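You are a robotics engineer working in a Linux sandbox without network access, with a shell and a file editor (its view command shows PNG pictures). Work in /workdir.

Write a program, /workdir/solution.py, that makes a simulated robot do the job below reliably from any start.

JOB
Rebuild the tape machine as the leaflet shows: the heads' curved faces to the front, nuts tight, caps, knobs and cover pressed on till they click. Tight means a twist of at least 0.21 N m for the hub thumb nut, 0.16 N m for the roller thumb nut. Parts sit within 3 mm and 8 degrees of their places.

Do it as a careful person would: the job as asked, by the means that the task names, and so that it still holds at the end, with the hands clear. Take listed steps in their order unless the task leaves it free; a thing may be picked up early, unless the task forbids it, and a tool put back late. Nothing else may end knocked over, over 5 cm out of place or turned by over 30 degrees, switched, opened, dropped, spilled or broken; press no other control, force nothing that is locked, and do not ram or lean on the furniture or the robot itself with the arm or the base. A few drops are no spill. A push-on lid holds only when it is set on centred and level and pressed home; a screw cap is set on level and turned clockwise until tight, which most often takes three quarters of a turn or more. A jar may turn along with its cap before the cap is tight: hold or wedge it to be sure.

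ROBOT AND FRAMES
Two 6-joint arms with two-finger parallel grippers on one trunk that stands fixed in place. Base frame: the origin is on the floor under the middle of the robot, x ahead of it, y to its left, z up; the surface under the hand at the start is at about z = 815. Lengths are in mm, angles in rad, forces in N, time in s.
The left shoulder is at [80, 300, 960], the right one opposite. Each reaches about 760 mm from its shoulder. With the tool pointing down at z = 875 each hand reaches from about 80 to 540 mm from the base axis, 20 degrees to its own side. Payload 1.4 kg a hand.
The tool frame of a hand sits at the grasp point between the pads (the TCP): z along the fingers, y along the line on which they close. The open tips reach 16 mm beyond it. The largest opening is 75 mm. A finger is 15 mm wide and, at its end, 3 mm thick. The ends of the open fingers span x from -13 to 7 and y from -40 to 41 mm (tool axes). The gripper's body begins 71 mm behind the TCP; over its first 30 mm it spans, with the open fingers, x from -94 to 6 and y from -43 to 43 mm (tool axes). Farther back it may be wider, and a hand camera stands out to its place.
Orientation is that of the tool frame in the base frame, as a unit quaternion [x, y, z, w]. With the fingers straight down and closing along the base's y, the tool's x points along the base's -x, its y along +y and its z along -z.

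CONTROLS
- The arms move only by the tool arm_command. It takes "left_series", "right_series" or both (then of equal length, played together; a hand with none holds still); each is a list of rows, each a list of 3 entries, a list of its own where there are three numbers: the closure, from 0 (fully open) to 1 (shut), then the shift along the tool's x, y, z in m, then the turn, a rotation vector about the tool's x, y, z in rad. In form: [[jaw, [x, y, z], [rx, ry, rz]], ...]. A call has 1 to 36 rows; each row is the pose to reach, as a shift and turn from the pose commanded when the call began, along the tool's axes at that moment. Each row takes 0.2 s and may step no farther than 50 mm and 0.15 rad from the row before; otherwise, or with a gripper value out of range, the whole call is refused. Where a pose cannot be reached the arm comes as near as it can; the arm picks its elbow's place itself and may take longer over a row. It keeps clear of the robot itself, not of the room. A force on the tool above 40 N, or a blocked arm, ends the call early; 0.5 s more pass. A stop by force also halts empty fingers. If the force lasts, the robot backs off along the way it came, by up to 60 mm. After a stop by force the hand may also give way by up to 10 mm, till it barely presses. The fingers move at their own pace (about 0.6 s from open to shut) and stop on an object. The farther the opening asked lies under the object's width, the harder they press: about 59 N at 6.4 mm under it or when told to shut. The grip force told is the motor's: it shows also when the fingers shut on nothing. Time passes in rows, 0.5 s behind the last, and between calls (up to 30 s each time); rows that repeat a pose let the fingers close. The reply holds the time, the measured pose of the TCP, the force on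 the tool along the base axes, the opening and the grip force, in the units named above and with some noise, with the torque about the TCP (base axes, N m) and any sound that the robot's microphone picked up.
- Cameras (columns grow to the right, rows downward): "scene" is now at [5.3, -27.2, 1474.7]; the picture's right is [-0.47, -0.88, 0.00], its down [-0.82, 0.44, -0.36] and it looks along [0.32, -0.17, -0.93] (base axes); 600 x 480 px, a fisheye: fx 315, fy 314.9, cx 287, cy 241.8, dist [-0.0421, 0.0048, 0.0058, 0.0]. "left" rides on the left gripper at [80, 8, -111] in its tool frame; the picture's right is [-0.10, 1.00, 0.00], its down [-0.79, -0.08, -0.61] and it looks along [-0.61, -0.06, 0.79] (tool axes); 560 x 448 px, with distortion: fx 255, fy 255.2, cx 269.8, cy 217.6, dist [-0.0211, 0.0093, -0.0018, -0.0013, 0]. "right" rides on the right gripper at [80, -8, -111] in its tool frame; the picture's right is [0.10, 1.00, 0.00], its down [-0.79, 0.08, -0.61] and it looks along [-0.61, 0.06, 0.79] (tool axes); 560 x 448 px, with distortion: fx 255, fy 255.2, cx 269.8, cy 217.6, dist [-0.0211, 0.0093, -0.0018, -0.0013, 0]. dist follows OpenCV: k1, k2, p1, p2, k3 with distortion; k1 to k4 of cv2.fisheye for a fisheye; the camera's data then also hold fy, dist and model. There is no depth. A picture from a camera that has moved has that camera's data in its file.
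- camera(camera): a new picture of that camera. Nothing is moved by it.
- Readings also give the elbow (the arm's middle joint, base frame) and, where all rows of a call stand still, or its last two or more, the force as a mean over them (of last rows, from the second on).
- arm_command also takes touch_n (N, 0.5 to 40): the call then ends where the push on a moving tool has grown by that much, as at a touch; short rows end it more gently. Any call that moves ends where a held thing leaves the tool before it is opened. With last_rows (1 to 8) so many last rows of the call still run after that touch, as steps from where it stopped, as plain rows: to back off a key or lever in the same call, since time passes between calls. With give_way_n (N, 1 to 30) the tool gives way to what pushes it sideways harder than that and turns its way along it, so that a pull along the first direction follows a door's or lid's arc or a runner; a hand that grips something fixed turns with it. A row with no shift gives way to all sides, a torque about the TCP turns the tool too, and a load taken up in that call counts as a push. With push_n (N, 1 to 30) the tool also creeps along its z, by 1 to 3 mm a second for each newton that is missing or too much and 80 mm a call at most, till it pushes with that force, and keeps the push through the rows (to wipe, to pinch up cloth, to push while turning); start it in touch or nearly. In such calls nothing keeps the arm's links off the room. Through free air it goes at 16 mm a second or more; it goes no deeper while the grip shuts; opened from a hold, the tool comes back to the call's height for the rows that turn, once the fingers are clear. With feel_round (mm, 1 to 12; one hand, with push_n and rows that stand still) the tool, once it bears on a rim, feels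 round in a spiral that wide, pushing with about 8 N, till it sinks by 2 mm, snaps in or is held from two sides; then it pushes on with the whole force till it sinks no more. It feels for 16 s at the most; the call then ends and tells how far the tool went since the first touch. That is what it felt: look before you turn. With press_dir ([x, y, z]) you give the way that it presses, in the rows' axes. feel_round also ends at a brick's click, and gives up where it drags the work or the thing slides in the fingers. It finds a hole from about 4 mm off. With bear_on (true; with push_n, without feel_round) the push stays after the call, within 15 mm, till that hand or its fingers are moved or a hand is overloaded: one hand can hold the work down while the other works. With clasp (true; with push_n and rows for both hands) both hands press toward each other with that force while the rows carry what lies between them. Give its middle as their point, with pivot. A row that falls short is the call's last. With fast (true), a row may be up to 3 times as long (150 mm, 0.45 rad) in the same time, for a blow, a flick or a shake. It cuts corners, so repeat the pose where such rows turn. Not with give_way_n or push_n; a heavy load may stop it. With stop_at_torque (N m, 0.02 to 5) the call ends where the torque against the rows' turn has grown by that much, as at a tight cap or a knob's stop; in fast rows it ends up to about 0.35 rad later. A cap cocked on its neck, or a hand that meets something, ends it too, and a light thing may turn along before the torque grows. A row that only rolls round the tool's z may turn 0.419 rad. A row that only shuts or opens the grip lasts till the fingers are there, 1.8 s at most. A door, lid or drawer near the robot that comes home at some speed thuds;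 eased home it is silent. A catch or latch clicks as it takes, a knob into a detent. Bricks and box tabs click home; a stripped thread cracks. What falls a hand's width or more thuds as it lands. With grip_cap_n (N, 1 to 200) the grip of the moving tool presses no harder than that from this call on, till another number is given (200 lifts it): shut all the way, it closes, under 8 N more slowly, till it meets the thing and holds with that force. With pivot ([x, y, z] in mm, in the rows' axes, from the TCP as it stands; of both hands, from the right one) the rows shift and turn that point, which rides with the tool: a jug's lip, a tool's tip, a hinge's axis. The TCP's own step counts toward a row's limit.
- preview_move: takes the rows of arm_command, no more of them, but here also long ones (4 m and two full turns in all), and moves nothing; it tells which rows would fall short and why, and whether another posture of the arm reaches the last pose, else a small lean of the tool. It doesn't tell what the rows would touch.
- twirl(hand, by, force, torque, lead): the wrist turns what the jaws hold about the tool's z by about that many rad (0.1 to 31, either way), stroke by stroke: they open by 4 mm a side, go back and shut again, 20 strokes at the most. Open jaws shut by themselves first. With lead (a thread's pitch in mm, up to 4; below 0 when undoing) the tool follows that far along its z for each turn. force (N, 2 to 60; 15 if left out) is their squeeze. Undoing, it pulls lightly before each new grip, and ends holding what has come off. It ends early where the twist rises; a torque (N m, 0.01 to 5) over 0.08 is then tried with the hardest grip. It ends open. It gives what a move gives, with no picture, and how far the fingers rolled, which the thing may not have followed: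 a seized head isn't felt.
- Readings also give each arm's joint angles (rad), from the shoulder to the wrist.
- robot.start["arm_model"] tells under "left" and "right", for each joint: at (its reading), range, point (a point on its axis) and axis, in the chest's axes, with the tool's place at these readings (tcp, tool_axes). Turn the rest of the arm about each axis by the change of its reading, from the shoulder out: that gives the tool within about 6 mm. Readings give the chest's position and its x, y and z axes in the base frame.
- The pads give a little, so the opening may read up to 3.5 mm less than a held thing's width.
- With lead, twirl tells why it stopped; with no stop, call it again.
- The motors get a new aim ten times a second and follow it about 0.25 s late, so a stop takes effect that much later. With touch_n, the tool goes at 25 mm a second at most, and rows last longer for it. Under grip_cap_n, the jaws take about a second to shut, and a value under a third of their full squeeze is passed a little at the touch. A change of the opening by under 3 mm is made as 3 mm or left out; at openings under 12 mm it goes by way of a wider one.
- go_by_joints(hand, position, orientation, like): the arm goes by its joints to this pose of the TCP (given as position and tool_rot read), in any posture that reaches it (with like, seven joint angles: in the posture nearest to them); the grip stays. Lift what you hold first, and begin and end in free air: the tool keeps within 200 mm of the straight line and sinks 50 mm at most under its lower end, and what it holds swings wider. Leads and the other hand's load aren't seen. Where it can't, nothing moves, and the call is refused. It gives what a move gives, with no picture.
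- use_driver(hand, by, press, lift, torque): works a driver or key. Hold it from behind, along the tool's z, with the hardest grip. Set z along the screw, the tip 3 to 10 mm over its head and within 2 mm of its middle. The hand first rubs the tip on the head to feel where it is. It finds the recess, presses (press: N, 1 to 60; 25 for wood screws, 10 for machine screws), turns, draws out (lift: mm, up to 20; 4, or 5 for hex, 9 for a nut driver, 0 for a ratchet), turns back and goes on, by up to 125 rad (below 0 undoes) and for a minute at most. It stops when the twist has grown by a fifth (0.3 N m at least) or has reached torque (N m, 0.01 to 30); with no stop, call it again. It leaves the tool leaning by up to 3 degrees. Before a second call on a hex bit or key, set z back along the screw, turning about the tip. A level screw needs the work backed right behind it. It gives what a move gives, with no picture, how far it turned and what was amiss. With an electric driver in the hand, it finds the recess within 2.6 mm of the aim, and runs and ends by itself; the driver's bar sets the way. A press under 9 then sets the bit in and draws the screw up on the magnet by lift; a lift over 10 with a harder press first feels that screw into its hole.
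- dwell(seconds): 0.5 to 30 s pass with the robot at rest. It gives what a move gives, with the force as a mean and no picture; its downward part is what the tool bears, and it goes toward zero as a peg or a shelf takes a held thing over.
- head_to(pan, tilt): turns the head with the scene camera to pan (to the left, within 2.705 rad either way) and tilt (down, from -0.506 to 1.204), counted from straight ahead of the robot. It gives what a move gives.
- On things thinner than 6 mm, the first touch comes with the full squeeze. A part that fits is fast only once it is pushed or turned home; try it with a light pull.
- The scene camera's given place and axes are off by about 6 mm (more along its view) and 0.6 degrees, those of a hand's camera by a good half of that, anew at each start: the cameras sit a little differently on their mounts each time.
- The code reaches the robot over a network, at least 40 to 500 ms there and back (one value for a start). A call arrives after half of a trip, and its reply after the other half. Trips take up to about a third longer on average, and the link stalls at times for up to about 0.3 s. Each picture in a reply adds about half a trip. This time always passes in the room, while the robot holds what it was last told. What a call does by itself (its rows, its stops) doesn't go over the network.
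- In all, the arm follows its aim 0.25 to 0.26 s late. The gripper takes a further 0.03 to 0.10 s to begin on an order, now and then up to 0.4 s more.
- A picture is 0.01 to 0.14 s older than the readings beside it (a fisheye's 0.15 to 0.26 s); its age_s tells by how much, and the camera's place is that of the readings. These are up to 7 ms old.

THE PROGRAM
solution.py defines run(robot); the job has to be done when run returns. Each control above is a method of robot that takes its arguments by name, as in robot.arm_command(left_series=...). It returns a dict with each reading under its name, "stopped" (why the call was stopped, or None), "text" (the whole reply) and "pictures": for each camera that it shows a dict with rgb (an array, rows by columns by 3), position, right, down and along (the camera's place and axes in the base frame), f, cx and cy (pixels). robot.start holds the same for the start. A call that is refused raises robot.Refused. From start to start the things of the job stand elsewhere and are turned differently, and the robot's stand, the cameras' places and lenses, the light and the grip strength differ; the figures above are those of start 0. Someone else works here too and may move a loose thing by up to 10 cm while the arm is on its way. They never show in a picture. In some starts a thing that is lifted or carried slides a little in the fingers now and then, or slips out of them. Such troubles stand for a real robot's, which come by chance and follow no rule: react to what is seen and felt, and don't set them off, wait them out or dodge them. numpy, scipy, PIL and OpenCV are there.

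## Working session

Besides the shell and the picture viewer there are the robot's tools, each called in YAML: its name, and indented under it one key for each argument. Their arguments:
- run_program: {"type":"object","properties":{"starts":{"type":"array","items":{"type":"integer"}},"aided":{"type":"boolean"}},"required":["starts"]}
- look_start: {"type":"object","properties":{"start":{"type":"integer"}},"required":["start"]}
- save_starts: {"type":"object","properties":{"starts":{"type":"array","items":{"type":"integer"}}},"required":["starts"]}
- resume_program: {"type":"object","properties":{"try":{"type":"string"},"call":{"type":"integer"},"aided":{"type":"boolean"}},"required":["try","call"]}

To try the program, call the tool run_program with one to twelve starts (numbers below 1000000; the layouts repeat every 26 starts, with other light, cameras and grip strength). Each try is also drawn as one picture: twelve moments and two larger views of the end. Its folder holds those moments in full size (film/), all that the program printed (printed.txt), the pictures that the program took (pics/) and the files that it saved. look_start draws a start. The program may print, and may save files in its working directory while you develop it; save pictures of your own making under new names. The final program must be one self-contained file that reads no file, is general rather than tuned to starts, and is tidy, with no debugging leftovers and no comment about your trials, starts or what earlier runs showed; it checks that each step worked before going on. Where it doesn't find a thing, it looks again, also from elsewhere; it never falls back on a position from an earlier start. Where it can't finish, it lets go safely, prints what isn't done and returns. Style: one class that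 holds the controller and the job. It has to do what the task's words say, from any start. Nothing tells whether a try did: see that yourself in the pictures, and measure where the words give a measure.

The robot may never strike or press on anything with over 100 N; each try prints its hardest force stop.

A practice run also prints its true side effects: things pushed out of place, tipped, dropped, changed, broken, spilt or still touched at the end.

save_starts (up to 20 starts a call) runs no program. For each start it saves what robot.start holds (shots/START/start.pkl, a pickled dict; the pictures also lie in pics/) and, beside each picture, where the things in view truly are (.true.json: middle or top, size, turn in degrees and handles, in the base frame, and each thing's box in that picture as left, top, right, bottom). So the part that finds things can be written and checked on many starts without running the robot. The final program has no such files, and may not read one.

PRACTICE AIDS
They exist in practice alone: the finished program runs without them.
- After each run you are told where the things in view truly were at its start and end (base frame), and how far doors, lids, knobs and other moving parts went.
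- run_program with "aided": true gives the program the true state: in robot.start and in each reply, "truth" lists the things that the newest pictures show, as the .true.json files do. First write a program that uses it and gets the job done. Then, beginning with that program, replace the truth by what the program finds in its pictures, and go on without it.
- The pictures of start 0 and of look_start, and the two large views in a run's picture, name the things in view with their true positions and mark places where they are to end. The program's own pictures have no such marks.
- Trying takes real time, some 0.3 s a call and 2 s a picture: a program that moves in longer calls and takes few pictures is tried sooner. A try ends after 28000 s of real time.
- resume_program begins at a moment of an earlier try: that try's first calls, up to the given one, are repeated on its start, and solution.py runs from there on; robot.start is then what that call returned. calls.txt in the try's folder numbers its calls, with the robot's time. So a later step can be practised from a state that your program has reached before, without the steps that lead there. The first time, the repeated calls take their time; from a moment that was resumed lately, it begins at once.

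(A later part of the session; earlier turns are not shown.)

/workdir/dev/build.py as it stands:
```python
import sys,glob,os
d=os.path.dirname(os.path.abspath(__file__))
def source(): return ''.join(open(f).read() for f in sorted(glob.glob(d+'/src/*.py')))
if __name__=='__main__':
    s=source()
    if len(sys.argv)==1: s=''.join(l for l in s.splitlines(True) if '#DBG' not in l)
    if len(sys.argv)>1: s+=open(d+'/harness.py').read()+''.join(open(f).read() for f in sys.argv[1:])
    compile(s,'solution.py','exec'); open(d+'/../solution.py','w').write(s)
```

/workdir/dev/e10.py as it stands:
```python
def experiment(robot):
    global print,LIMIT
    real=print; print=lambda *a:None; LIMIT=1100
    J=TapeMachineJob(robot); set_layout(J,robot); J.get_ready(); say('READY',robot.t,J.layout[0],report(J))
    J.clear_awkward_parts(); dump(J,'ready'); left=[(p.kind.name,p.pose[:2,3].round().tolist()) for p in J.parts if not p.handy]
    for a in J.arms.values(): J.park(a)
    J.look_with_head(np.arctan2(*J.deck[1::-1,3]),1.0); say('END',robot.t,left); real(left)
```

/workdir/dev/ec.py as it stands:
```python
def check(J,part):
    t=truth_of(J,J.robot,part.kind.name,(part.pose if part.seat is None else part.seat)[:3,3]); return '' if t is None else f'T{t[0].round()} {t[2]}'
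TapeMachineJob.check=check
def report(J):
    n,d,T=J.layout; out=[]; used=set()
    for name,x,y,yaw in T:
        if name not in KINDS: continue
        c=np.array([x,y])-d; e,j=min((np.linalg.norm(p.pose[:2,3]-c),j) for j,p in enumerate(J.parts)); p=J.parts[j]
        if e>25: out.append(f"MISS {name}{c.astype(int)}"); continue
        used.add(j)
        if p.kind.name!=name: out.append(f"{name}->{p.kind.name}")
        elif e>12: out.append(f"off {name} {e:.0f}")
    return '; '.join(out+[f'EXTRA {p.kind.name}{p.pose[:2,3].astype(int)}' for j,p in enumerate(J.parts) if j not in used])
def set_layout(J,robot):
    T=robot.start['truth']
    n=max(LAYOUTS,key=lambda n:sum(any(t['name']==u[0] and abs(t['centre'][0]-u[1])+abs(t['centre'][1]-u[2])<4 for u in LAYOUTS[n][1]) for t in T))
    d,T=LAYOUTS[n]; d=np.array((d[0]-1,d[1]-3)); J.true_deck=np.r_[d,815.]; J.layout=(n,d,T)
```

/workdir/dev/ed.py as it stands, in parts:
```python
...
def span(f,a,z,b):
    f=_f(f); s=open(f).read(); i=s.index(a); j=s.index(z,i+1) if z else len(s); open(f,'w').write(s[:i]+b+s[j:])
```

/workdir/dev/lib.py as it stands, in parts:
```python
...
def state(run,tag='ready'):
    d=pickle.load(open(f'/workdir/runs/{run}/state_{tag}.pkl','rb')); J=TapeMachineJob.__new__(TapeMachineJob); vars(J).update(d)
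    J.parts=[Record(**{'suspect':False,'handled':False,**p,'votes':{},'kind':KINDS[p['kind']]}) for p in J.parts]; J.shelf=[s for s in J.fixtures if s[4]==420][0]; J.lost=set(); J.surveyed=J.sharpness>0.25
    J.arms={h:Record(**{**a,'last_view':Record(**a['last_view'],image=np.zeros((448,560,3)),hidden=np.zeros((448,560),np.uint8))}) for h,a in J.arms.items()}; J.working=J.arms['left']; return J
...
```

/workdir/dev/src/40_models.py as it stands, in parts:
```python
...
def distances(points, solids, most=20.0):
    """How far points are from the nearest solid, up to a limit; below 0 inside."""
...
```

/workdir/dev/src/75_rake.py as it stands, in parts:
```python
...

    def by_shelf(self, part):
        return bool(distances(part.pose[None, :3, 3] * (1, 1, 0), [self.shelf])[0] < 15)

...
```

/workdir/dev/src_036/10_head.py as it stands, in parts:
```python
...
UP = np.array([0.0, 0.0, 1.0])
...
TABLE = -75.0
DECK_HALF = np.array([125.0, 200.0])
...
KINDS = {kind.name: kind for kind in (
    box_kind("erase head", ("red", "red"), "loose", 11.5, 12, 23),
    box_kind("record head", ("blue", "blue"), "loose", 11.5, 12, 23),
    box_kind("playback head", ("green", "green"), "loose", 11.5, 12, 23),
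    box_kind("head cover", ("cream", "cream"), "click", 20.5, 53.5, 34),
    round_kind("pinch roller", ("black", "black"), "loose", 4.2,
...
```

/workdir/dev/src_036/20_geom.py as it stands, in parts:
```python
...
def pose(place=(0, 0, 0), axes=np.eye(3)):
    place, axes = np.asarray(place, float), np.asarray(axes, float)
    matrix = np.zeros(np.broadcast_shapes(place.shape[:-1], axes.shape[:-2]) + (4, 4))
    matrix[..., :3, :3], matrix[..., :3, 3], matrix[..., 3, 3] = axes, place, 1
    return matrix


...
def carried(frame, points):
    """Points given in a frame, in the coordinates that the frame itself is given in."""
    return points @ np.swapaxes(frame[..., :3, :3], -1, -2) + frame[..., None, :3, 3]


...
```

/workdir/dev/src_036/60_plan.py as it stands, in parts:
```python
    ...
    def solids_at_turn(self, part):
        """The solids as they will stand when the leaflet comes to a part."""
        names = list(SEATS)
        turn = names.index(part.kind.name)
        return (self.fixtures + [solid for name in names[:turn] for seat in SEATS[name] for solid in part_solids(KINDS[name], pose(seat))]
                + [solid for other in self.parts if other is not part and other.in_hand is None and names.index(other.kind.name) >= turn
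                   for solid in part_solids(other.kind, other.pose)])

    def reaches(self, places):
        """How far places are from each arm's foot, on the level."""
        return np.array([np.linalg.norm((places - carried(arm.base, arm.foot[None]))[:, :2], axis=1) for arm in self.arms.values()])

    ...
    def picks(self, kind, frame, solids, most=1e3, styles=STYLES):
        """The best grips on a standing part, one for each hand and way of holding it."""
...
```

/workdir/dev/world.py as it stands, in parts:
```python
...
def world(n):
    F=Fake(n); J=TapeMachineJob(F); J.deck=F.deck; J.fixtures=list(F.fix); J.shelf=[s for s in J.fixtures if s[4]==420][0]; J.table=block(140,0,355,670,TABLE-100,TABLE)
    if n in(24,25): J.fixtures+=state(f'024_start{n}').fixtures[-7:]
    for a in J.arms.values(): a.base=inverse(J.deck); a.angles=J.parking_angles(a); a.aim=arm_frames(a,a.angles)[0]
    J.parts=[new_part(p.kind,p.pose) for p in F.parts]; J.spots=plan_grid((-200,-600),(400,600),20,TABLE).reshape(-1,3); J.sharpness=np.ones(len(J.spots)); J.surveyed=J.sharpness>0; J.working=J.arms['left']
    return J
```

```bash
cd /workdir/dev; cat src/80_job.py; diff src_036/75_rake.py src/75_rake.py
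```

```text
    # -------------------------------------------------------------------------------------------------------- the job

    def get_ready(self):
        """Find the machine and the parts, and let each arm learn its errors from pictures of the deck."""
        for arm in self.arms.values():
            self.follow(arm, np.linspace(arm.angles, self.parking_angles(arm), 25)[1:])
        self.find_deck()
        self.survey_with_head()
        for arm in self.arms.values():
            self.use(arm)
            foot = carried(arm.base, arm.foot[None])[0] * (1, 1, 0)
            distance, bearing = np.linalg.norm(foot), np.arctan2(-foot[1], -foot[0])
            for out, height, turn, pitch in ((480, 150, 0, 0.3), (440, 120, -0.7, 0.1), (400, 120, 0.7, -0.1)):
                place = foot * (1 - min(out, distance + (out - 480) * 0.75) / distance) + height * UP
                tools = pose(place, tool_axes(bearing + turn * arm.side, pitch + np.arange(10) * 0.06))
                self.travel(arm, tools[np.argmax(joint_room(arm, angles_for(arm, tools)) > 0.03)])
                self.observe(self.look(arm))
            if len(arm.sightings) < 2:
                raise Trouble(f"the {arm.hand} hand's camera does not see the deck")

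    def choose(self, kind, seats):
        """The part and the seat to go on with.  Where one is missing, look for it first."""
        if len(self.loose_parts(kind)) < (len(seats) if kind in self.lost else 1):
            self.take_stock(kind)

        def cost(part, seat):
            if part.seat is not None:
                return -np.inf if part.seat is seat else np.inf
            side = seat[1, 3] - np.mean([other[1, 3] for other in seats])
            return (-side * part.pose[1, 3] / 100 + 100 * part.moves - 300 * min(part.sharpness, 0.3)
                    + 150 * (self.working.side * carried(self.deck, part.pose[None, :3, 3])[0, 1] < 0))

        return min(((part, seat) for part in self.loose_parts(kind) for seat in seats), key=lambda pair: cost(*pair))

    def advance(self, part, seat):
        """Take a part one move nearer to being fitted."""
        if self.holder():
            self.stow(self.holder())
            return
        kind, off = part.kind, (part.pose - seat)[:3, 3]
        on_post = part.seat is seat and np.hypot(*off[:2]) < 1.5 and off[2] < (2.8 if kind is COVER else entry_height(seat) - 1)
        if on_post and kind.fit == "screw":
            part.seated = self.tighten(part)
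            return
        if on_post and kind.fit == "click" and part.failures < 3:
            part.failures += 1
            part.seated = self.press_home(part)
            return
        if self.in_doubt(part):
            self.examine(part)
            return
        plan = self.plan_move(part, seat)
        say('==',kind.name,kind.attitude[2,:3].round().astype(int) if kind is not kind.upright else '',self.robot.t,len(self.robot.log),part.pose[:2,3].round(),plan.direct,plan.pick and (plan.pick.arm.hand,round(plan.pick.cost,1),round(plan.cost,1),'pitch',pitch_of(plan.pick.hold).round(1),'blind'*bool(plan.pick.blind))) #DBG
        if plan.pick is None:
            part.moves += 1
            self.observe(self.look_at(part))
            if part.seat is None:
                part.handy, part.failures = False, 0
                self.clear_awkward_parts()
            raise Trouble(f"no hand could take hold of the {kind.name}")
        if not self.approach(part, plan.pick):
            say('  changed',part.kind.name,part.pose[:2,3].round()) #DBG
            return
        self.pick_up(part, plan.pick)
        arm = plan.pick.arm
        if not plan.direct:
            self.put_down(arm, plan.frame)
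        elif kind is not kind.upright:
            part.kind, part.in_hand, part.suspect = kind.upright, part.in_hand @ kind.attitude, True
            self.stow(arm)
        elif arm.opening < arm.width - 4 and not part.moves:
            self.stow(arm)
        else:
            self.set_on_post(arm, seat)
            part.failures = 0
            part.seated = self.sits_home(arm, part) and (kind.fit == "loose" or kind.fit == "click" and self.clicked)

    def free_hand(self, arm, keep, **options):
        """Stand a part that is still held in a safe place, unless it is of the kind to keep, and let go of anything else."""
        part = arm.load
        self.send(arm, arm.aim[None], may_stop=True)
        if part and arm.opening < 5:
            arm.load = None
            self.forget(part, part.pose, self.tool(arm))
        elif part and part.kind is not keep:
            for seat in pose(SEATS[part.kind.name]):
                above = (self.held_pose(arm) - seat)[:3, 3]
                if np.hypot(*above[:2]) < 15 and above[2] < entry_height(seat) + 5:
                    self.move_straight(arm, raised(self.relaxed(arm), entry_height(seat) + 20 - above[2]), 12)
            self.stow(arm, **options)
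        elif not part and arm.jaw == 0 and arm.opening > 5:
            self.set_jaw(arm, arm.opening + 9, wait=False)
            self.move_straight(arm, raised(self.aimed(arm), 25), 15)

    def recover(self, trouble, keep=None, **options):
        """Get ready to go on after a mishap."""
        if trouble:
            print(f"Trying again: {trouble}.")
        for arm in self.arms.values():
            for _ in range(3):
                with suppress(*MISHAPS):
                    self.free_hand(arm, keep, **options)
                    break

    def fit_all(self, kind, seats):
        """Fit the parts of one kind, trying again after each mishap."""
        for _ in range(20 * len(seats)):
            part, seat = self.choose(kind, seats)
            try:
                self.advance(part, seat)
            except MISHAPS as trouble:
                say('  TROUBLE',self.robot.t,trouble if isinstance(trouble,Trouble) else traceback.format_exc()) #DBG
                if part.in_hand is not None:
                    part.suspect = True
                    self.lost.add(kind)
                self.recover(trouble)
            if part.seated:
                seats = [other for other in seats if other is not seat]
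            if not seats:
                return
        raise Trouble(f"a {kind.name} could not be fitted")

    def do_step(self, name, places, height):
        """One step of the leaflet.  Before the cover is given up as a rake, all that is left is looked over once more."""
        if KINDS[name] is COVER:
            self.survey_with_head()
            for part in self.parts:
                part.handy, part.failures = False, 0
            self.clear_awkward_parts()
        self.fit_all(KINDS[name], [pose((*place, height)) for place in places])

    def run(self):
        steps = list(LEAFLET_STEPS)
        try:
            self.get_ready()
            self.clear_awkward_parts()
            while steps:
                self.do_step(*steps[0])
                steps.pop(0)
            print("The tape machine is rebuilt.")
        except MISHAPS as trouble:
            print(f"Stopped: {trouble}.  Not done: {', '.join(name for name, _, _ in steps)}.")
            self.recover(None)
        for arm in self.arms.values():
            with suppress(*MISHAPS):
                self.park(arm)


def run(robot):
    TapeMachineJob(robot).run()
7,10c7,14
<         """How far places on the table are from the open ground beside the deck, where a hand has room and reach."""
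<         behind_tabs = (places[:, 0] > DECK_HALF[0]) * np.clip((150 - np.abs(places[:, 1])) / 15, 0, 1)
<         return (np.maximum(DECK_HALF[1] + 75 - np.abs(places[:, 1]), 0) + 2 * np.maximum(self.reaches(places).min(0) - 630, 0)
<                 + np.maximum(220 - carried(self.deck, places)[:, 0], 0) + 6 * behind_tabs * np.maximum(146 + kind.radius - places[:, 0], 0))
---
>         """How far places on the table are from the open ground beside the deck, where a hand has room and reach.
> 
>         Behind the deck, a part gains nothing by going along it till it stands far enough out to pass the tabs.
>         """
>         x, y = places[:, 0], np.abs(places[:, 1])
>         penned = (x > DECK_HALF[0]) * np.clip((150 - y) / 15, 0, 1) * np.maximum(146 + kind.radius - x, 0)
>         return (np.maximum(DECK_HALF[1] + 75 - y * (penned < 4), 0) + 2 * np.maximum(self.reaches(places).min(0) - 630, 0)
>                 + np.maximum(220 - carried(self.deck, places)[:, 0], 0) + 6 * penned)
28c32,34
<         narrow = self.by_shelf(part)
---
>         narrow, (x, y) = self.by_shelf(part), part.pose[:2, 3]
>         if x > DECK_HALF[0] and abs(y) < DECK_HALF[1]:
>             part.pose = pose((max(DECK_HALF[0] + (kind.box or [kind.radius])[0] + 0.5 - x, 0), 0, 0)) @ part.pose
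```

```bash
cd /workdir/dev; ls ../runs | awk -F_ '{print $1}' | uniq -c | tail -8; ls ../runs | grep -E '^03[3-6]' | tr '\n' ' '; cat src/10_head.py; cat world.py
```

```text
     12 029
     12 030
     12 031
      6 032
      6 033
     12 034
      9 035
     12 036
033_start106 033_start132 033_start2 033_start28 033_start54 033_start80 034_start200 034_start201 034_start202 034_start203 034_start204 034_start205 034_start206 034_start207 034_start208 034_start209 034_start210 034_start211 035_start10 035_start106 035_start132 035_start2 035_start210 035_start28 035_start54 035_start6 035_start80 036_start212 036_start213 036_start214 036_start215 036_start216 036_start217 036_start218 036_start219 036_start225 036_start236 036_start262 036_start288 """Rebuild the tape machine as its leaflet shows.

Everything is worked out in the deck's frame: origin in the middle of the top panel, x to the back, y to the left,
z up, lengths in mm.  The cameras find their own poses from the deck's edges; those poses calibrate the arms, and the
same pictures tell where a part stands or how it sits in the fingers.
"""
from contextlib import suppress

import cv2
import numpy as np
from scipy.ndimage import gaussian_filter, gaussian_filter1d
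from scipy.spatial import cKDTree
from scipy.spatial.transform import Rotation


class Record:
    """A bundle of named values."""

    def __init__(self, **values):
        vars(self).update(values)


HANDS = ("left", "right")
UP = np.array([0.0, 0.0, 1.0])

# The machine.
PANEL_HEIGHT = 815.0
TABLE = -75.0
DECK_HALF = np.array([125.0, 200.0])
DECK_CORNERS = np.array([(x, y, 0.0) for x in (-125, 0, 125) for y in (-200, 0, 200)])
SPINDLES, GUIDES, SHAFTS = ((55, 115), (55, -115)), ((-45, 155), (-45, -155)), ((-98, 125), (-98, 70))
CAPSTAN, PINCH_POST = (-28, -88), (-66, -94)
POSTS = [  # places, radius, height
    (SPINDLES, 4, 52), (GUIDES, 4, 30), (SHAFTS, 3, 15), ([CAPSTAN], 4, 26), ([PINCH_POST], 4, 32),
    ([(-40, y) for y in (-40, -28, -6, 6, 28, 40)], 2.5, 13)]


def new_kind(**values):
    kind = Record(attitude=np.eye(4), waist=values["height"], **values)
    kind.upright = kind
    return kind


def round_kind(name, paints, fit, bore, *outline, grip=None, floor=0.0, torque=0.0, pitch=0.0):
    """A turned part.  Its outline runs from foot to top, as (radius, height, 1 where a crease shows)."""
    radius, height = np.max(outline, 0)[:2]
    top = (bore, height - 3, 0) if outline[-1][0] == bore else (0, height, 0)
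    return new_kind(name=name, paints=paints, fit=fit, bore=bore, profile=np.array([(bore, 3, 0), (bore, 0, 1), *outline, top], float),
                    box=None, radius=float(radius), height=float(height), grip=grip or 2.0 * radius, floor=floor, torque=torque, pitch=pitch)


def box_kind(name, paints, fit, deep, wide, height):
    return new_kind(name=name, paints=paints, fit=fit, box=(deep, wide), radius=np.hypot(deep, wide), height=height, floor=0.0)


# Its parts, with the paints of top and side.  A head has its curved face toward its own -x.
KINDS = {kind.name: kind for kind in (
    box_kind("erase head", ("red", "red"), "loose", 11.5, 12, 23),
    box_kind("record head", ("blue", "blue"), "loose", 11.5, 12, 23),
    box_kind("playback head", ("green", "green"), "loose", 11.5, 12, 23),
    box_kind("head cover", ("cream", "cream"), "click", 20.5, 53.5, 34),
    round_kind("pinch roller", ("black", "black"), "loose", 4.2,
               (16, 0, 0), (18, 2, 0), (18, 18, 0), (16, 20, 0), (9.3, 20, 1), (4.2, 20, 1)),
    round_kind("capstan sleeve", ("brass", "brass"), "loose", 4.05,
               (7.6, 0, 1), (8, 0.4, 0), (8, 23.6, 0), (7.6, 24, 0), (4.05, 24, 1)),
    round_kind("roller thumb nut", ("brass", "brass"), "screw", 4.05,
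               (8, 0, 1), (8, 4.5, 0), (12.6, 4.5, 0), (13, 4.9, 0), (13, 14.8, 0), (11.8, 16, 0), (4.05, 16, 1),
               floor=3.5, torque=0.16, pitch=1.4),
    round_kind("guide roller", ("white", "white"), "loose", 4.1,
               (14, 0, 1), (14, 4, 1), (12.35, 5.5, 0), (12.35, 14.5, 0), (14, 16, 0), (14, 20, 1), (4.1, 20, 1)),
    round_kind("roller cap", ("yellow", "yellow"), "click", 4.1, (9.7, 0, 0), (10, 0.3, 0), (10, 12.5, 0), (8.8, 14, 0)),
    round_kind("reel table", ("black", "steel"), "loose", 4.1,
               (27, 0, 1), (28, 1, 0), (28, 12.3, 0), (25.8, 12.3, 1), (25.8, 14, 0)),
    round_kind("hub adaptor", ("orange", "orange"), "loose", 4.05,
               (24, 0, 1), (24, 3.5, 1), (19, 3.5, 1), (19, 22.6, 1), (16, 26, 1), (4.05, 26, 1), grip=38.0, floor=4.0),
    round_kind("hub thumb nut", ("black", "black"), "screw", 4.1,
               (9, 0, 1), (9, 4.6, 0), (15.5, 4.6, 0), (16, 5.1, 0), (16, 14.5, 0), (14.5, 16, 0), (4.1, 16, 1),
               floor=3.5, torque=0.21, pitch=1.2),
    round_kind("level knob", ("steel", "black"), "click", 3.1, (11.5, 0, 1), (12, 0.5, 0), (12, 17.5, 0), (10.55, 20, 1)))}
SAME_BOTH_WAYS = ("pinch roller", "capstan sleeve", "guide roller")
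HEAD_HOLES, HEAD_SEAM, COVER_WALL = ((3, 6), (3, -6)), 10.0, 3.0
PAINTS = {  # brightness, redness and greenness against the table's, and the spread of each
    "black": (-0.9, 0.48, -0.04, 0.35, 0.12, 0.04), "black shade": (-1.25, 0.15, -0.03, 0.45, 0.2, 0.04),
    "blue": (0, -0.25, -0.07, 0.2, 0.15, 0.04), "blue shade": (-0.9, -0.5, -0.05, 0.3, 0.2, 0.04),
    "brass": (-0.16, 1.3, 0.12, 0.3, 0.4, 0.1), "brass shade": (-0.75, 0.8, 0.14, 0.3, 0.45, 0.1),
    "cream": (0.6, 0.57, -0.02, 0.15, 0.08, 0.03), "cream shade": (0.03, 0.57, -0.01, 0.3, 0.12, 0.03),
    "green": (-0.1, 0.33, 0.36, 0.2, 0.12, 0.12), "green shade": (-0.9, 0, 0.3, 0.3, 0.2, 0.12),
    "orange": (0.04, 1.55, 0.04, 0.2, 0.35, 0.06), "orange shade": (-0.5, 1.9, 0.03, 0.3, 0.4, 0.08),
    "red": (-0.13, 1.3, -0.41, 0.2, 0.3, 0.12), "red shade": (-0.85, 1.05, -0.48, 0.3, 0.35, 0.15),
    "steel": (0.2, 0.49, -0.04, 0.28, 0.12, 0.03), "steel shade": (-0.45, 0.15, -0.03, 0.35, 0.2, 0.03),
    "white": (0.58, 0.43, -0.05, 0.15, 0.08, 0.03), "white shade": (0.2, 0.43, -0.05, 0.3, 0.1, 0.03),
    "yellow": (0.25, 1.2, 0.23, 0.15, 0.35, 0.08), "yellow shade": (-0.15, 1.25, 0.26, 0.25, 0.4, 0.1)}
HEAD_HUES = {"erase head": (0, 0.15, -1), "record head": (0, -0.6, 0), "playback head": (0, 0, 1)}
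BARE_TABLE, ANY_PAINT = (-0.05, 0, 0, 0.2, 0.05, 0.02), (-0.2, 0.5, 0, 0.7, 0.6, 0.15)
SHADOWS = [(-0.5, 0.03, 0, 0.25, 0.06, 0.02), (-1.2, 0.23, 0, 0.25, 0.06, 0.03)]
CASE_PAINTS = [(-0.5, 0.7, -0.1, 0.45, 0.28, 0.03), (-0.8, 0.42, -0.03, 0.35, 0.14, 0.03), (0.3, 0.6, -0.03, 0.13, 0.07, 0.02)]
LEAFLET_STEPS = [  # what goes where, and at which height its foot comes to rest
    ("erase head", [(-43, 34)], 4), ("record head", [(-43, 0)], 4), ("playback head", [(-43, -34)], 4),
    ("pinch roller", [PINCH_POST], 0), ("capstan sleeve", [CAPSTAN], 0), ("roller thumb nut", [PINCH_POST], 20),
    ("head cover", [(-40, 0)], 0), ("guide roller", GUIDES, 0), ("roller cap", GUIDES, 21), ("reel table", SPINDLES, 0),
    ("hub adaptor", SPINDLES, 14), ("hub thumb nut", SPINDLES, 40), ("level knob", SHAFTS, 2)]
COUNTS = {name: len(places) for name, places, _ in LEAFLET_STEPS}
SEATS = {name: [(*place, height) for place in places] for name, places, height in LEAFLET_STEPS}
COVER = KINDS["head cover"]

# The arms.
FULL_OPENING = 75.0
SHELF = (163, 420, 778, 855)   # under the shoulders: its front, half width, foot and top in the base frame
BODY = [[0, 0, 0, 155, 426, 0, 800, 855], [66, 300, 0, 0, 0, 49, 855, 1010], [66, -300, 0, 0, 0, 49, 855, 1010]]
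BODY_GUARDS = np.array([(84, 0, -123, 23), (-50, 0, -140, 39)] + [   # balls on the hand that the robot keeps off its body
    (x, side * y, z, radius) for side in (1, -1) for x, y, z, radius in ((-3, 37, 0, 23), (-10, 25, -20, 31), (-5, 49, -54, 26), (-83, 49, -61, 25))])
CAMERA_MOUNTS = {"left": (80.2, 8.2, -110.2, -0.4958, -0.5474, 1.6025),
                 "right": (80.2, -8.2, -110.2, -0.5332, -0.4838, 1.4165)}
ARM_ERRORS = np.r_[[12.0] * 3, [0.03] * 3,               # shoulder's place and turn
                   [0.03] * 6,                           # joint zeros
                   [0.006] * 4,                          # sag under the arm's weight
                   [2.5] * 3, [0.005] * 3,               # camera on its mount
                   [0.7] * 3]                            # link lengths
HEADINGS = np.arange(-24, 24) * np.pi / 24
PITCHES = np.arange(-6, 11) / 10
STYLES = sorted((  # ways to grip: leaning sideways, off the middle, high up, with little room round the part, coming in aslant
    Record(lean=lean, shift=shift, shallow=shallow, spare=spare, slant=slant,
           cost=12 * abs(lean) + 3.5 * abs(shift) ** 1.5 + 3 * shallow + (spare < 10) + 0.5 * slant)
    for lean in (0, 0.1, -0.1, 0.2, -0.2, 0.3, -0.3, 0.42, -0.42) for shift in (0, 0.5, -0.5, 1, -1) for shallow in (False, True)
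    for spare, slant in ((14, 0), (7, 0), (7, 0.8))), key=lambda style: style.cost)
STRAIGHTEST_ELBOW = 0.25
JOINT_STIFFNESS = np.array([80.0, 80.0, 80.0, 10.0, 10.0, 10.0])   # N m per rad
DITHER = np.array([0.005, 0.009, -0.011, 0.008, 0.006, 0.006])
CLIMB_STEPS = np.array([(7 * np.cos(slope) * np.cos(way), 7 * np.cos(slope) * np.sin(way), 7 * np.sin(slope), *turn)
                        for turn in [(0, 0, 0), *np.eye(3) * 0.04, *np.eye(3) * -0.04]
                        for slope, count in ((np.pi / 2, 1), (0.9, 8), (0.05, 8)) for way in np.arange(count) * np.pi / 4])
SEARCH_SPOTS = np.stack(np.meshgrid(*[np.linspace(-8, 8, 65)] * 2, indexing="ij"), -1)
NEIGHBOURS = np.array([(x, y, 0.0) for x in (0, -1, 1) for y in (0, -1, 1)])
SIZE_DOUBT = 0.008
LEAST_GAP = 1.5
SPOOL_RADIUS = 89.0
SUNK_IN = 2.4
PECK_DEPTH = 14.0
ARC_STEP = 0.05
RELAY_COST = 6.0
HANDY_COST = 8.0
RAKE_PITCHES = (-0.62, -1.05, -1.45)   # of the fingers against the lying cover; it is picked up with the first
RAKE_WIDTH = 2 * COVER.box[0]
RAKE_GAP, RAKE_LEAD = 4.0, 5.0         # under the rake, and between it and the part as it is let down
PAD = np.array([-2.0, 0.0, 7.0])       # the point of the tool that a held part turns about
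LEAST_PITCH, MOST_PITCH = -0.65, 0.88  # of a hand that grips something on the ground
QUARTER = np.pi / 2
JOINT_PLAY = np.array([0.0012, 0.0008, 0.0008, 0.0015, 0.0015, 0.002])

"""a job that knows the true layout, without any robot motion"""
import fake,lib
from fake import *
lib.say=fake.say=lambda *a:None
def world(n):
    F=Fake(n); J=TapeMachineJob(F); J.deck=F.deck; J.fixtures=list(F.fix); J.shelf=[s for s in J.fixtures if s[4]==420][0]; J.table=block(140,0,355,670,TABLE-100,TABLE)
    if n in(24,25): J.fixtures+=state(f'024_start{n}').fixtures[-7:]
    for a in J.arms.values(): a.base=inverse(J.deck); a.angles=J.parking_angles(a); a.aim=arm_frames(a,a.angles)[0]
    J.parts=[new_part(p.kind,p.pose) for p in F.parts]; J.spots=plan_grid((-200,-600),(400,600),20,TABLE).reshape(-1,3); J.sharpness=np.ones(len(J.spots)); J.surveyed=J.sharpness>0; J.working=J.arms['left']
    return J
```

```bash
cd /workdir/dev; export OMP_NUM_THREADS=1; python3 build.py aid.py ec.py e10.py; (python3 t108.py 19:034_start201:2 &  python3 t108.py 19:036_start219:1 23:034_start205:1; wait)
```

```text
19 219 0 33s pinch[151,61]l-0.6 pinch[170,-71]l-0.6 pinch[168,-98]- reel [179,-155]l-1.0 reel [173,159]l-1.0 pinch[168,-98]l-1.0 pinch[170,-171]l-1.0 pinch[155,-192]- pinch[155,-192]- LEFT [('pinch', [155, -192], [])]Traceback (most recent call last):
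  File "/workdir/dev/t108.py", line 24, in <module>
    for seed in range(int(seeds)): trial(int(n),run,seed)
                                   ~~~~~^^^^^^^^^^^^^^^^^
  File "/workdir/dev/t108.py", line 5, in trial
    rng=np.random.default_rng(seed); J=world(n); S=lib.state(run)
                                                   ~~~~~~~~~^^^^^
  File "/workdir/dev/lib.py", line 58, in state
    d=pickle.load(open(f'/workdir/runs/{run}/state_{tag}.pkl','rb')); J=TapeMachineJob.__new__(TapeMachineJob); vars(J).update(d)
                  ~~~~^^^^^^^^^^^^^^^^^^^^^^^^^^^^^^^^^^^^^^^^^^^^^
FileNotFoundError: [Errno 2] No such file or directory: '/workdir/runs/034_start201/state_ready.pkl'
Traceback (most recent call last):
  File "/workdir/dev/t108.py", line 24, in <module>
    for seed in range(int(seeds)): trial(int(n),run,seed)
                                   ~~~~~^^^^^^^^^^^^^^^^^
  File "/workdir/dev/t108.py", line 5, in trial
    rng=np.random.default_rng(seed); J=world(n); S=lib.state(run)
                                                   ~~~~~~~~~^^^^^
  File "/workdir/dev/lib.py", line 58, in state
    d=pickle.load(open(f'/workdir/runs/{run}/state_{tag}.pkl','rb')); J=TapeMachineJob.__new__(TapeMachineJob); vars(J).update(d)
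                  ~~~~^^^^^^^^^^^^^^^^^^^^^^^^^^^^^^^^^^^^^^^^^^^^^
FileNotFoundError: [Errno 2] No such file or directory: '/workdir/runs/034_start205/state_ready.pkl'
```

```bash
cd /workdir/dev; ./k.sh 034_start201 '' 40 2>/dev/null | cut -c1-200 | head -50; cat k.sh
```

```text
# compact events of a log: k.sh RUN from-pattern lines
awk "/$2/{f=1} f" ../runs/$1/out.txt | grep -E "^==|TROUBLE|FAILED|examine|panel|changed|READY${4:-}" | sed "s/np.float64//g;s/array//g;s/capstan //;s/[()]//g;s/  */ /g;s/guide roller/GR/g" | cut -c1-${5:-110} | awk '{k=$0; gsub(/[0-9.]+/,"",k); if(k==p){n++; if(n>1) next} else n=0; p=k; print}' | head -${3:-30}
```

```bash
cd /workdir/dev; export OMP_NUM_THREADS=1; cat > /tmp/a.py <<'E'
from world import *
import lib
J=world(19); S=lib.state('036_start219')
for h,a in J.arms.items(): a.errors=S.arms[h].errors
print(np.round(J.deck,1))
for s in J.fixtures: print(np.round(s,0).tolist())
for p in J.parts: print(p.kind.name,p.pose[:2,3].round())
k=KINDS['pinch roller']; p=[p for p in J.parts if p.kind is k][0]
J.parts=[p]
for y in (-170,-190,-210,-230,-250,-270,-300):
    row=[]
    for x in (100,125,145,160,175,190,210):
        P=pose((x,y,TABLE))
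        if distances(P[None,:3,3]+2*UP,[s for s in J.fixtures if s[7]>TABLE])[0]<18: row.append('   --    '); continue
        p.pose=P; pk=J.picks(k,P,J.solids_at_turn(p))
        row.append('%4.0f/%4.0f'%(J.reaches(P[None,:3,3]).min(),pk[0].cost if pk else -1))
    print(y,' '.join(row))
E
PYTHONPATH=. python3 /tmp/a.py
```

```text
Traceback (most recent call last):
  File "/tmp/a.py", line 1, in <module>
    from world import *
  File "/workdir/dev/world.py", line 2, in <module>
    import fake,lib
  File "/workdir/dev/fake.py", line 2, in <module>
    import sys,time,lib,traceback
  File "/workdir/dev/lib.py", line 4, in <module>
    exec(compile(build.source(),'src','exec'))
    ~~~~^^^^^^^^^^^^^^^^^^^^^^^^^^^^^^^^^^^^^^
  File "src", line 9, in <module>
ModuleNotFoundError: No module named 'cv2'
```

```bash
cd /workdir/dev; cat src/60_plan.py
```

```text
    # ------------------------------------------------------------------------------------------------------ planning

    def solids(self, without=None, fixed=True):
        return self.fixtures * fixed + [solid for part in self.parts if part is not without and part.in_hand is None
                                        for solid in part_solids(part.kind, part.pose)]

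    def solids_at_turn(self, part):
        """The solids as they will stand when the leaflet comes to a part."""
        names = list(SEATS)
        turn = names.index(part.kind.name)
        return (self.fixtures + [solid for name in names[:turn] for seat in SEATS[name] for solid in part_solids(KINDS[name], pose(seat))]
                + [solid for other in self.parts if other is not part and other.in_hand is None and names.index(other.kind.name) >= turn
                   for solid in part_solids(other.kind, other.pose)])

    def reaches(self, places):
        """How far places are from each arm's foot, on the level."""
        return np.array([np.linalg.norm((places - carried(arm.base, arm.foot[None]))[:, :2], axis=1) for arm in self.arms.values()])

    def walls(self):
        return [solid for solid in self.fixtures if solid[7] > TABLE + 30 and solid[4] > 100]

    @staticmethod
    def clearance(arm, angles, opening, solids, load=None, most=12.0):
        """How near the arm, the hand and points that it carries come to any solid.  Fingertips may go nearer to tops."""
        tools = true_tool(arm, angles)
        fingers = FINGER_POINTS[:, :3] + vectors(0, np.multiply.outer(opening, FINGER_POINTS[:, 3] / 2), 0)
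        points = carried(tools, fingers) + np.outer(FINGER_POINTS[:, 2] > -1, 3 * UP)
        if load is not None:
            points = np.concatenate([points, carried(tools, load) + 3 * UP], -2)
        joints = carried(arm.base, arm_frames(arm, angles)[1])
        links = np.einsum("lj,njk->nlk", [[0, 1, 0, 0], [0, .6, .4, 0], [0, .3, .7, 0], [0, 0, 1, 0], [0, 0, 0, 1]], joints)
        gaps = distances(np.concatenate([carried(tools, HAND_BALLS[:, :3]), links], -2), solids, most + 45)
        return np.min([distances(points, solids, most).min(-1), (gaps - np.r_[HAND_BALLS[:, 3], [45] * 5]).min(-1),
                       body_room(arm, angles) - 1], 0)

    def rate(self, arm, tools, outs, openings, solids, limits=np.inf):
        """The cost of having the tool at poses and of leaving them by the ways out; endless where it is over the limits."""
        angles, away = angles_for(arm, tools), angles_for(arm, pose(outs) @ tools)
        room = np.minimum(joint_room(arm, angles), joint_room(arm, away))
        costs = (np.maximum(0.3 - room, 0) / 0.13) ** 2 + 2 * (1 + tools[:, 2, 2]) + 0.15 * angles[:, 5] ** 2
        open_ = np.flatnonzero((room > 0.03) & (costs < limits))
        gaps, openings = np.zeros(len(tools)), np.broadcast_to(openings, len(tools))
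        gaps[open_] = 12
        for share in (0.0, 1.0, 0.3, 0.6):
            if len(open_):
                way = angles[open_] + share * (away - angles)[open_]
                gaps[open_] = np.minimum(gaps[open_], self.clearance(arm, way, openings[open_], solids))
                open_ = open_[gaps[open_] > LEAST_GAP]
        return np.where(gaps > LEAST_GAP, costs + (np.maximum(7 - gaps, 0) / 2.2) ** 2, np.inf)

    def picks(self, kind, frame, solids, most=1e3, styles=STYLES):
        """The best grips on a standing part, one for each hand and way of holding it."""
        heading, pitch = (a.ravel() for a in np.meshgrid(HEADINGS, PITCHES))
        sides = np.round(heading / (np.pi / 2), 2) % 4 * bool(kind.box)
        middle, best = frame[:3, 3] + kind.height / 2 * UP, {}
        for style in styles:
            limit = min([pick.cost + RELAY_COST for pick in best.values()] + [most])
            if style.cost > limit - 3:
                break
            tools, outs, widths, firm = holds(kind, heading, pitch, style)
            openings = widths + style.spare + 3 * (sides % 1 > 0)
            extra = np.where(firm & (openings <= FULL_OPENING), style.cost + 3 * (sides % 1 > 0), np.inf)
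            tools_there, outs = frame @ tools, outs @ frame[:3, :3].T
            for arm in self.arms.values():
                blind = ~unblocked(middle, (tools_there @ arm.mount)[:, :3, 3] + outs, self.walls())
                costs = self.rate(arm, tools_there, outs, openings, solids, limit - extra) + extra + 2 * blind
                for i in np.flatnonzero(costs < limit):
                    key = (arm.hand, sides[i], pitch[i], style.lean, style.shift, style.shallow)
                    if key not in best or costs[i] < best[key].cost:
                        best[key] = Record(arm=arm, cost=costs[i], hold=tools[i], out=outs[i], width=widths[i], blind=blind[i],
                                           opening=openings[i], shift=style.shift, weak=style.shallow or abs(style.shift) == 1,
                                           square=sides[i] % 1 == 0 and style.lean == 0)
        return sorted(best.values(), key=lambda pick: pick.cost)

    def best_put(self, arm, hold, width, frames, rise, solids, extra=0.0):
        """Of a part's possible poses, the one that a hand with this hold sets it in best."""
        costs = self.rate(arm, frames @ hold, np.tile(rise * UP, (len(frames), 1)), width + 6, solids) + extra
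        return Record(cost=costs.min(), frame=frames[np.argmin(costs)])

    def best_seating(self, arm, hold, width, kind, seat, solids):
        if kind is not kind.upright:
            return Record(cost=0 if abs((inverse(kind.attitude) @ hold)[2, 1]) < 0.1 else np.inf)
        yaws = {"head cover": [0, np.pi]}.get(kind.name, [0] if kind.box else HEADINGS)
        grazing = (max(0.0, pitch_of(hold) - 0.4) / 0.16) ** 2
        return self.best_put(arm, hold, width, seat @ pose(axes=about(2, yaws)), entry_height(seat) + 8, solids, grazing)

    def direct_move(self, picks, kind, seat, solids):
        """The cheapest of the grips that let a part be seated as it is held."""
        best = Record(cost=np.inf, pick=None, direct=True)
        for pick in picks:
            if pick.square and pick.cost < best.cost:
                cost = pick.cost + 9 * pick.weak + self.best_seating(pick.arm, pick.hold, pick.width, kind, seat, solids).cost
                if cost < best.cost:
                    best = Record(cost=cost, pick=pick, direct=True)
        return best

    def free_spots(self, radius, solids, near, panel=True, count=12):
        """The best places on the table, and on the panel, to stand something of a radius on."""
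        spots = np.vstack([plan_grid((-240, -440), (160, 441), 20, TABLE).reshape(-1, 3)]
                          + [plan_grid((-100, -170), (105, 171), 10, 0.0).reshape(-1, 3)] * panel)
        room = distances(spots + 2.5 * UP, [solid for solid in solids if solid[7] > 2 or TABLE < solid[7] < 0], 70)
        room = np.minimum(room, np.where(spots[:, 2] == 0, (DECK_HALF - (0, 12) - np.abs(spots[:, :2])).min(1) + 12,
                                         distances(spots + 5 * UP, self.fixtures[:1], 200) - 30)) - min(radius, 30)
        unseen = np.vstack([self.spots[~self.surveyed], 1e4 * UP])
        room[~self.on_table(spots, 80) | (spots[:, 2] < 0) & (cKDTree(unseen).query(spots)[0] < 40 + radius)] = 0
        reaches = self.reaches(spots)
        costs = (np.maximum((reaches.max(0) if panel else reaches.min(0)) - 440, 0) / 40 + np.maximum(30 - room, 0) / 6
                 + (spots[:, 2] < 0) + np.linalg.norm(spots - near, axis=1) / 300)
        chosen = []
        for i in np.argsort(costs):
            if room[i] > 12 and len(chosen) < count and all(np.linalg.norm(spots[i] - other) > 280 / count ** 0.5 for other in chosen):
                chosen.append(spots[i])
        return np.reshape(chosen, (-1, 3))

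    def waiting_places(self, part, seat, panel=True, raker=None, keep_free=()):
        """Poses from which a part is easily taken to its seat, or by a given hand as a rake, and what that costs."""
        kind, solids = part.kind, self.solids(without=part)
        spots = self.free_spots((kind.box or [kind.radius])[0] + 3, [*solids, *keep_free], seat[:3, 3], panel,
                                70 if kind.upright is COVER else 12)
        frames = pose(spots[:, None], about(2, HEADINGS[::2 if raker else 6] if kind.box else [0.0])).reshape(-1, 4, 4)
        hulls, low = carried(frames, part_hull(kind)), frames[:, 2, 3] < 0
        gaps = [distances(hulls + 2.5 * UP, [solid for solid in solids if solid[7] > level + 2]).min(1) for level in (TABLE, 0)]
        frames = frames[np.where(low, gaps[0] > 8, (gaps[1] > 8) & (np.abs(hulls[..., :2]) < DECK_HALF - (0, 13)).all((1, 2)))]
        if not len(frames):
            raise Trouble(f"there is no room to stand the {kind.name}")
        if raker:
            plain = np.min([self.rake_costs(raker, frames, solids, pitch) for pitch in (0.0, 0.4)], (0, 2))
            far = 40 + self.reaches(frames[:, :3, 3])[HANDS.index(raker.hand)] / 10
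            return frames, np.min([self.rake_costs(raker, frames, solids).min(1), 12 + plain, far], 0)
        onward = []
        for frame in frames:
            picks = self.picks(kind, frame, solids, styles=STYLES[:1])
            onward.append(min(self.direct_move(picks, kind, seat, solids).cost, 14 + picks[0].cost if picks else 30) + 0.5 * (frame[2, 3] < 0))
        turns = pose(axes=about(2, (0, 0.26, -0.26) if kind.box else HEADINGS[::2]))
        return (frames[:, None] @ turns).reshape(-1, 4, 4), np.repeat(onward, len(turns))

    def relay_move(self, part, picks, seat, **options):
        """The cheapest of the grips that let a part be stood in a waiting place."""
        best, solids = Record(cost=np.inf, pick=None, direct=False), self.solids(without=part)
        frames, onward = self.waiting_places(part, seat, **options)
        for pick in picks[:20]:
            if pick.cost + onward.min() < best.cost:
                put = self.best_put(pick.arm, pick.hold, pick.width, frames, part.kind.height + 10, solids, onward)
                if pick.cost + put.cost < best.cost:
                    best = Record(cost=pick.cost + put.cost, pick=pick, direct=False, frame=put.frame)
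        return best

    def plan_move(self, part, seat):
        """The grip for a part's next move: to its seat, or to a place from which it can be taken there better."""
        solids = self.solids(without=part)
        picks = self.picks(part.kind, part.pose, solids)
        plan, detour = self.direct_move(picks, part.kind, seat, solids), RELAY_COST * (1 + part.moves)
        if picks and picks[0].cost + detour + 2 < plan.cost:
            relay = self.relay_move(part, picks, seat)
            if relay.cost + detour < plan.cost:
                return relay
        return plan

    @staticmethod
    def climb(arm, path, height, gaps_at):
        """Lengthen a path of joint angles till the tool is at a height, each step as clear of things as can be."""
        for _ in range(50):
            tool = true_tool(arm, path[-1])
            if tool[2, 3] >= height:
                break
            trials = angles_for(arm, pose(CLIMB_STEPS[:, :3]) @ tool @ from_twist(CLIMB_STEPS * (0, 0, 0, 1, 1, 1)))
            scores = (CLIMB_STEPS[:, 2] - 25 * np.abs(CLIMB_STEPS[:, 3:]).sum(1)
                      - 100 * np.maximum(0.1 - joint_room(arm, trials), 0))
            if np.argmax(scores) or gaps_at(trials[:1])[0] < 10:
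                scores += 2 * np.minimum(gaps_at(trials), 10)
            path.append(trials[np.argmax(scores)])

    def travel(self, arm, goal):
        """Take the tool to a pose through free air.  It comes from above, which leaves the joints the same lag each time."""
        solids, opening, load = self.solids(), max(arm.jaw, arm.opening), self.load_points(arm)

        def gaps_at(angles):
            return self.clearance(arm, np.asarray(angles), opening, solids, load, 22)

        up, down, best = [arm_angles(arm, arm.aim)], [angles_for(arm, goal)], (-np.inf, None, 0)
        self.climb(arm, down, goal[2, 3] + 12, gaps_at)
        for height in (-10, 50, 80, 105, 130, 160, 200, 250):
            for way in (up, down):
                self.climb(arm, way, height, gaps_at)
            crossing = np.linspace(up[-1], down[-1], 40)
            places, gaps = true_tool(arm, crossing)[:, :3, 3], gaps_at(crossing)
            wanted = np.min([np.minimum(gaps[end] - 1 + 0.2 * np.linalg.norm((places - places[end])[:, :2], axis=1), 20)
                             for end in (0, -1)], 0)
            score = min((gaps - wanted).min(), 0) + 100 * min(gaps.min() - min(gaps[0], gaps[-1], 3), 0)
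            if score > best[0]:
                best = (score, np.vstack([up, crossing, down[::-1]]), len(up))
            if score == 0:
                break
        _, path, risen = best
        gaps = gaps_at(path)
        if gaps[risen:].min() < min(gaps[0], gaps[-1], 1.5) - 1.5:
            raise Trouble("there is no free way for the hand")
        arm.offset, arm.fell_short = np.eye(4), False
        self.follow(arm, path, np.clip(2.2 * gaps, 10, 45))
        if arm.fell_short or np.linalg.norm((arm.aim - arm.reading)[:3, 3]) > 12:
            arm.aim = arm.told = arm.reading
            self.move_straight(arm, goal, 12)

    def use(self, arm):
        self.working = arm
        for other in self.arms.values():
            if other is not arm:
                self.park(other)

    def park(self, arm):
        goal = self.parking_angles(arm)
        if np.abs(arm.angles - goal).max() > 0.1:
            self.travel(arm, true_tool(arm, goal))
```

```bash
cd /workdir/dev; export OMP_NUM_THREADS=1; cat > /tmp/e.py <<'E'
from ed import *
span('75_rake','        x, y = places[:, 0], np.abs(places[:, 1])\n        penned','\n    def by_shelf','''        x, y = places[:, 0], np.abs(places[:, 1])
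        too_close = (x > DECK_HALF[0]) * np.maximum(146 + kind.radius - x, 0)
        penned = (too_close > 4) & (y < 145)
        return (np.maximum(DECK_HALF[1] + 75 - y * ~penned, 0) + 2 * np.maximum(self.reaches(places).min(0) - 630, 0)
                + np.maximum(220 - carried(self.deck, places)[:, 0], 0) + 6 * too_close * np.clip((DECK_HALF[1] + 20 - y) / 15, 0, 1))
''')
E
cat ed.py; PYTHONPATH=.:$PYTHONPATH python3 /tmp/e.py; sed -n 6,20p src/75_rake.py; grep -n "def rake_stances" -A32 src/40_models.py
```

```text
"""tiny edit helpers: from ed import *"""
import os
def _f(f): return f if os.path.exists(f) else f'/workdir/dev/src/{f}.py'
def sub(f,a,b,n=1):
    f=_f(f); s=open(f).read(); assert s.count(a)>=1,('missing',f,a[:60]); assert n==0 or s.count(a)==n,('count',s.count(a),a[:60]); open(f,'w').write(s.replace(a,b))
def span(f,a,z,b):
    f=_f(f); s=open(f).read(); i=s.index(a); j=s.index(z,i+1) if z else len(s); open(f,'w').write(s[:i]+b+s[j:])
    def awkwardness(self, kind, places):
        """How far places on the table are from the open ground beside the deck, where a hand has room and reach.

        Behind the deck, a part gains nothing by going along it till it stands far enough out to pass the tabs.
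        """
        x, y = places[:, 0], np.abs(places[:, 1])
        too_close = (x > DECK_HALF[0]) * np.maximum(146 + kind.radius - x, 0)
        penned = (too_close > 4) & (y < 145)
        return (np.maximum(DECK_HALF[1] + 75 - y * ~penned, 0) + 2 * np.maximum(self.reaches(places).min(0) - 630, 0)
                + np.maximum(220 - carried(self.deck, places)[:, 0], 0) + 6 * too_close * np.clip((DECK_HALF[1] + 20 - y) / 15, 0, 1))

    def by_shelf(self, part):
        return bool(distances(part.pose[None, :3, 3] * (1, 1, 0), [self.shelf])[0] < 15)

    def rake_holds(self, narrow):
270:def rake_stances(kind, leans=np.arange(-3, 4) * 0.12, asides=(0, 6, -6, 12, -12, 15, -15), least=4):
271-    """Poses of the cover, hanging just over the table, whose lower end pushes along x at the origin; and their costs."""
272-    quarter, tilt, lean, aside = (a.ravel() for a in np.meshgrid(np.arange(4) * np.pi / 2, np.arange(-3, 5) * 0.11, leans, asides))
273-    frames = pose(axes=about(2, quarter) @ about(1, lean) @ about(0, np.pi / 2 + tilt))
274-    points = carried(frames, vectors(*np.meshgrid(np.linspace(-1, 1, 7) * COVER.box[0], np.arange(7) * 5 - COVER.box[1],
275-                                                  np.linspace(0, COVER.height, 7))).reshape(-1, 3))
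276-    lowest = points[..., 2].min(1)
277-    heights = points[..., 2] - lowest[:, None] + RAKE_GAP
278-    front, low = np.where(heights < kind.height + 3, points[..., 0], -np.inf).max(1), heights < 11
279-    left, right = (np.where(low, side * points[..., 1], -np.inf).max(1) for side in (1, -1))
280-    overhang, margin = front - np.where(low, points[..., 0], -np.inf).max(1), (left + right) / 2 - np.abs(aside)
281-    costs = (tilt / 0.3) ** 2 + (lean / 0.3) ** 2 + (overhang / 5) ** 2 + (np.maximum(17 - margin, 0) / 7) ** 2
282-    return (pose(vectors(-front, aside + (right - left) / 2, RAKE_GAP - lowest)) @ frames)[margin > least], costs[margin > least]
283-
284-
285-def entry_height(seat):
286-    """How far above its seat a part's foot comes clear of what it is set over."""
287-    if np.abs(seat[:2, 3] - (-40, 0)).max() < 1 and seat[2, 3] == 0:
288-        return 28.0
289-    return max(height for places, _, height in POSTS for place in places if np.hypot(*(seat[:2, 3] - place)) < 8) - seat[2, 3]
290-
291-
292-def top_level(touches):
293-    """The height of the touches that have not sunk in."""
294-    heights = np.array(touches)[:, 2]
295-    return np.median(heights[heights > heights.max() - SUNK_IN])
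296-
297-
298-class Trouble(Exception):
299-    """A step did not go as it should."""
300-
301-
302-MISHAPS = (Trouble, ValueError)   # the second is what a search among no options at all ends in
```

```bash
cd /workdir/dev; export OMP_NUM_THREADS=1; ls ../runs/036*/state_ready.pkl ../runs/03[1-5]*/state_ready.pkl | sed 's/.*runs.//;s/.state.*//' | tr '\n' ' '; echo; (python3 t108.py 19:036_start219:2 5:036_start213:2 23:036_start215:1 &  python3 t108.py 19:036_start214:2 9:036_start217:2 1:036_start218:1; wait) 2>&1 | cut -c1-400
```

```text
031_start102 031_start103 031_start54 031_start79 031_start80 031_start81 031_start83 031_start87 031_start88 031_start89 031_start90 031_start99 032_start106 032_start132 032_start2 032_start28 032_start54 032_start80 033_start106 033_start2 033_start28 033_start80 035_start10 035_start106 035_start132 035_start2 035_start210 035_start28 035_start54 035_start6 035_start80 036_start212 036_start213 036_start214 036_start215 036_start216 036_start217 036_start218 036_start219 036_start225 036_start236 036_start262 036_start288 
19 219 0 34s pinch[151,61]l-0.6 pinch[170,-71]l-0.6 pinch[168,-98]- reel [179,-155]l-1.0 reel [173,159]l-1.0 pinch[168,-98]l-1.0 pinch[170,-171]l-1.0 pinch[167,-182]- pinch[167,-182]- LEFT [('pinch', [167, -182], [])]
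19 214 0 37s pinch[151,61]l-0.6 pinch[170,-71]l-0.6 pinch[168,-98]- reel [179,-155]l-1.0 reel [173,159]l-1.0 pinch[168,-98]l-1.0 pinch[170,-171]l-1.0 pinch[167,-182]- pinch[167,-182]- LEFT [('pinch', [167, -182], [])]
19 219 1 32s pinch[151,59]l-0.6 pinch[169,-75]l-0.6 pinch[167,-106]- reel [181,-154]l-1.0 reel [173,160]l-1.0 pinch[167,-106]l-1.0 pinch[167,-181]- pinch[167,-181]- LEFT [('pinch', [167, -181], [])]
19 214 1 34s pinch[151,59]l-0.6 pinch[169,-75]l-0.6 pinch[167,-106]- reel [181,-154]l-1.0 reel [173,160]l-1.0 pinch[167,-106]l-1.0 pinch[167,-166]- pinch[167,-166]- LEFT [('pinch', [167, -166], [])]
5 213 0 28s guide[140,3]l-0.6 guide[152,-84]l-0.6 ok
9 217 0 25s guide[147,30]r-0.6 guide[156,3]- reel [166,-46]r-1.0 reel [180,-162]r-1.0 reel [176,-175]- guide[156,3]l-0.6 guide[174,136]l-0.6 reel [176,-175]- LEFT [('reel ', [176, -175], [])]
5 213 1 28s guide[140,1]l-0.6 guide[151,-88]l-0.6 ok
9 217 1 26s guide[147,28]l-0.6 guide[148,73]l-0.6 guide[157,29]l-1.0 guide[175,161]l-1.0 reel [167,-45]r-1.0 reel [182,-165]r-1.0 reel [176,-177]- reel [176,-177]- LEFT [('reel ', [176, -177], [])]
1 218 0 23s reel [181,90]r-1.0 hub a[179,-47]r-1.0 hub a[177,-179]r-1.0 hub t[140,-212]r-1.0 ok
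23 215 0 33s capst[-85,205]- guide[270,328]l-0.6 reel [188,17]l-1.0 reel [186,154]l-1.0 capst[-85,205]- LEFT [('capst', [-85, 205], [10])]
```

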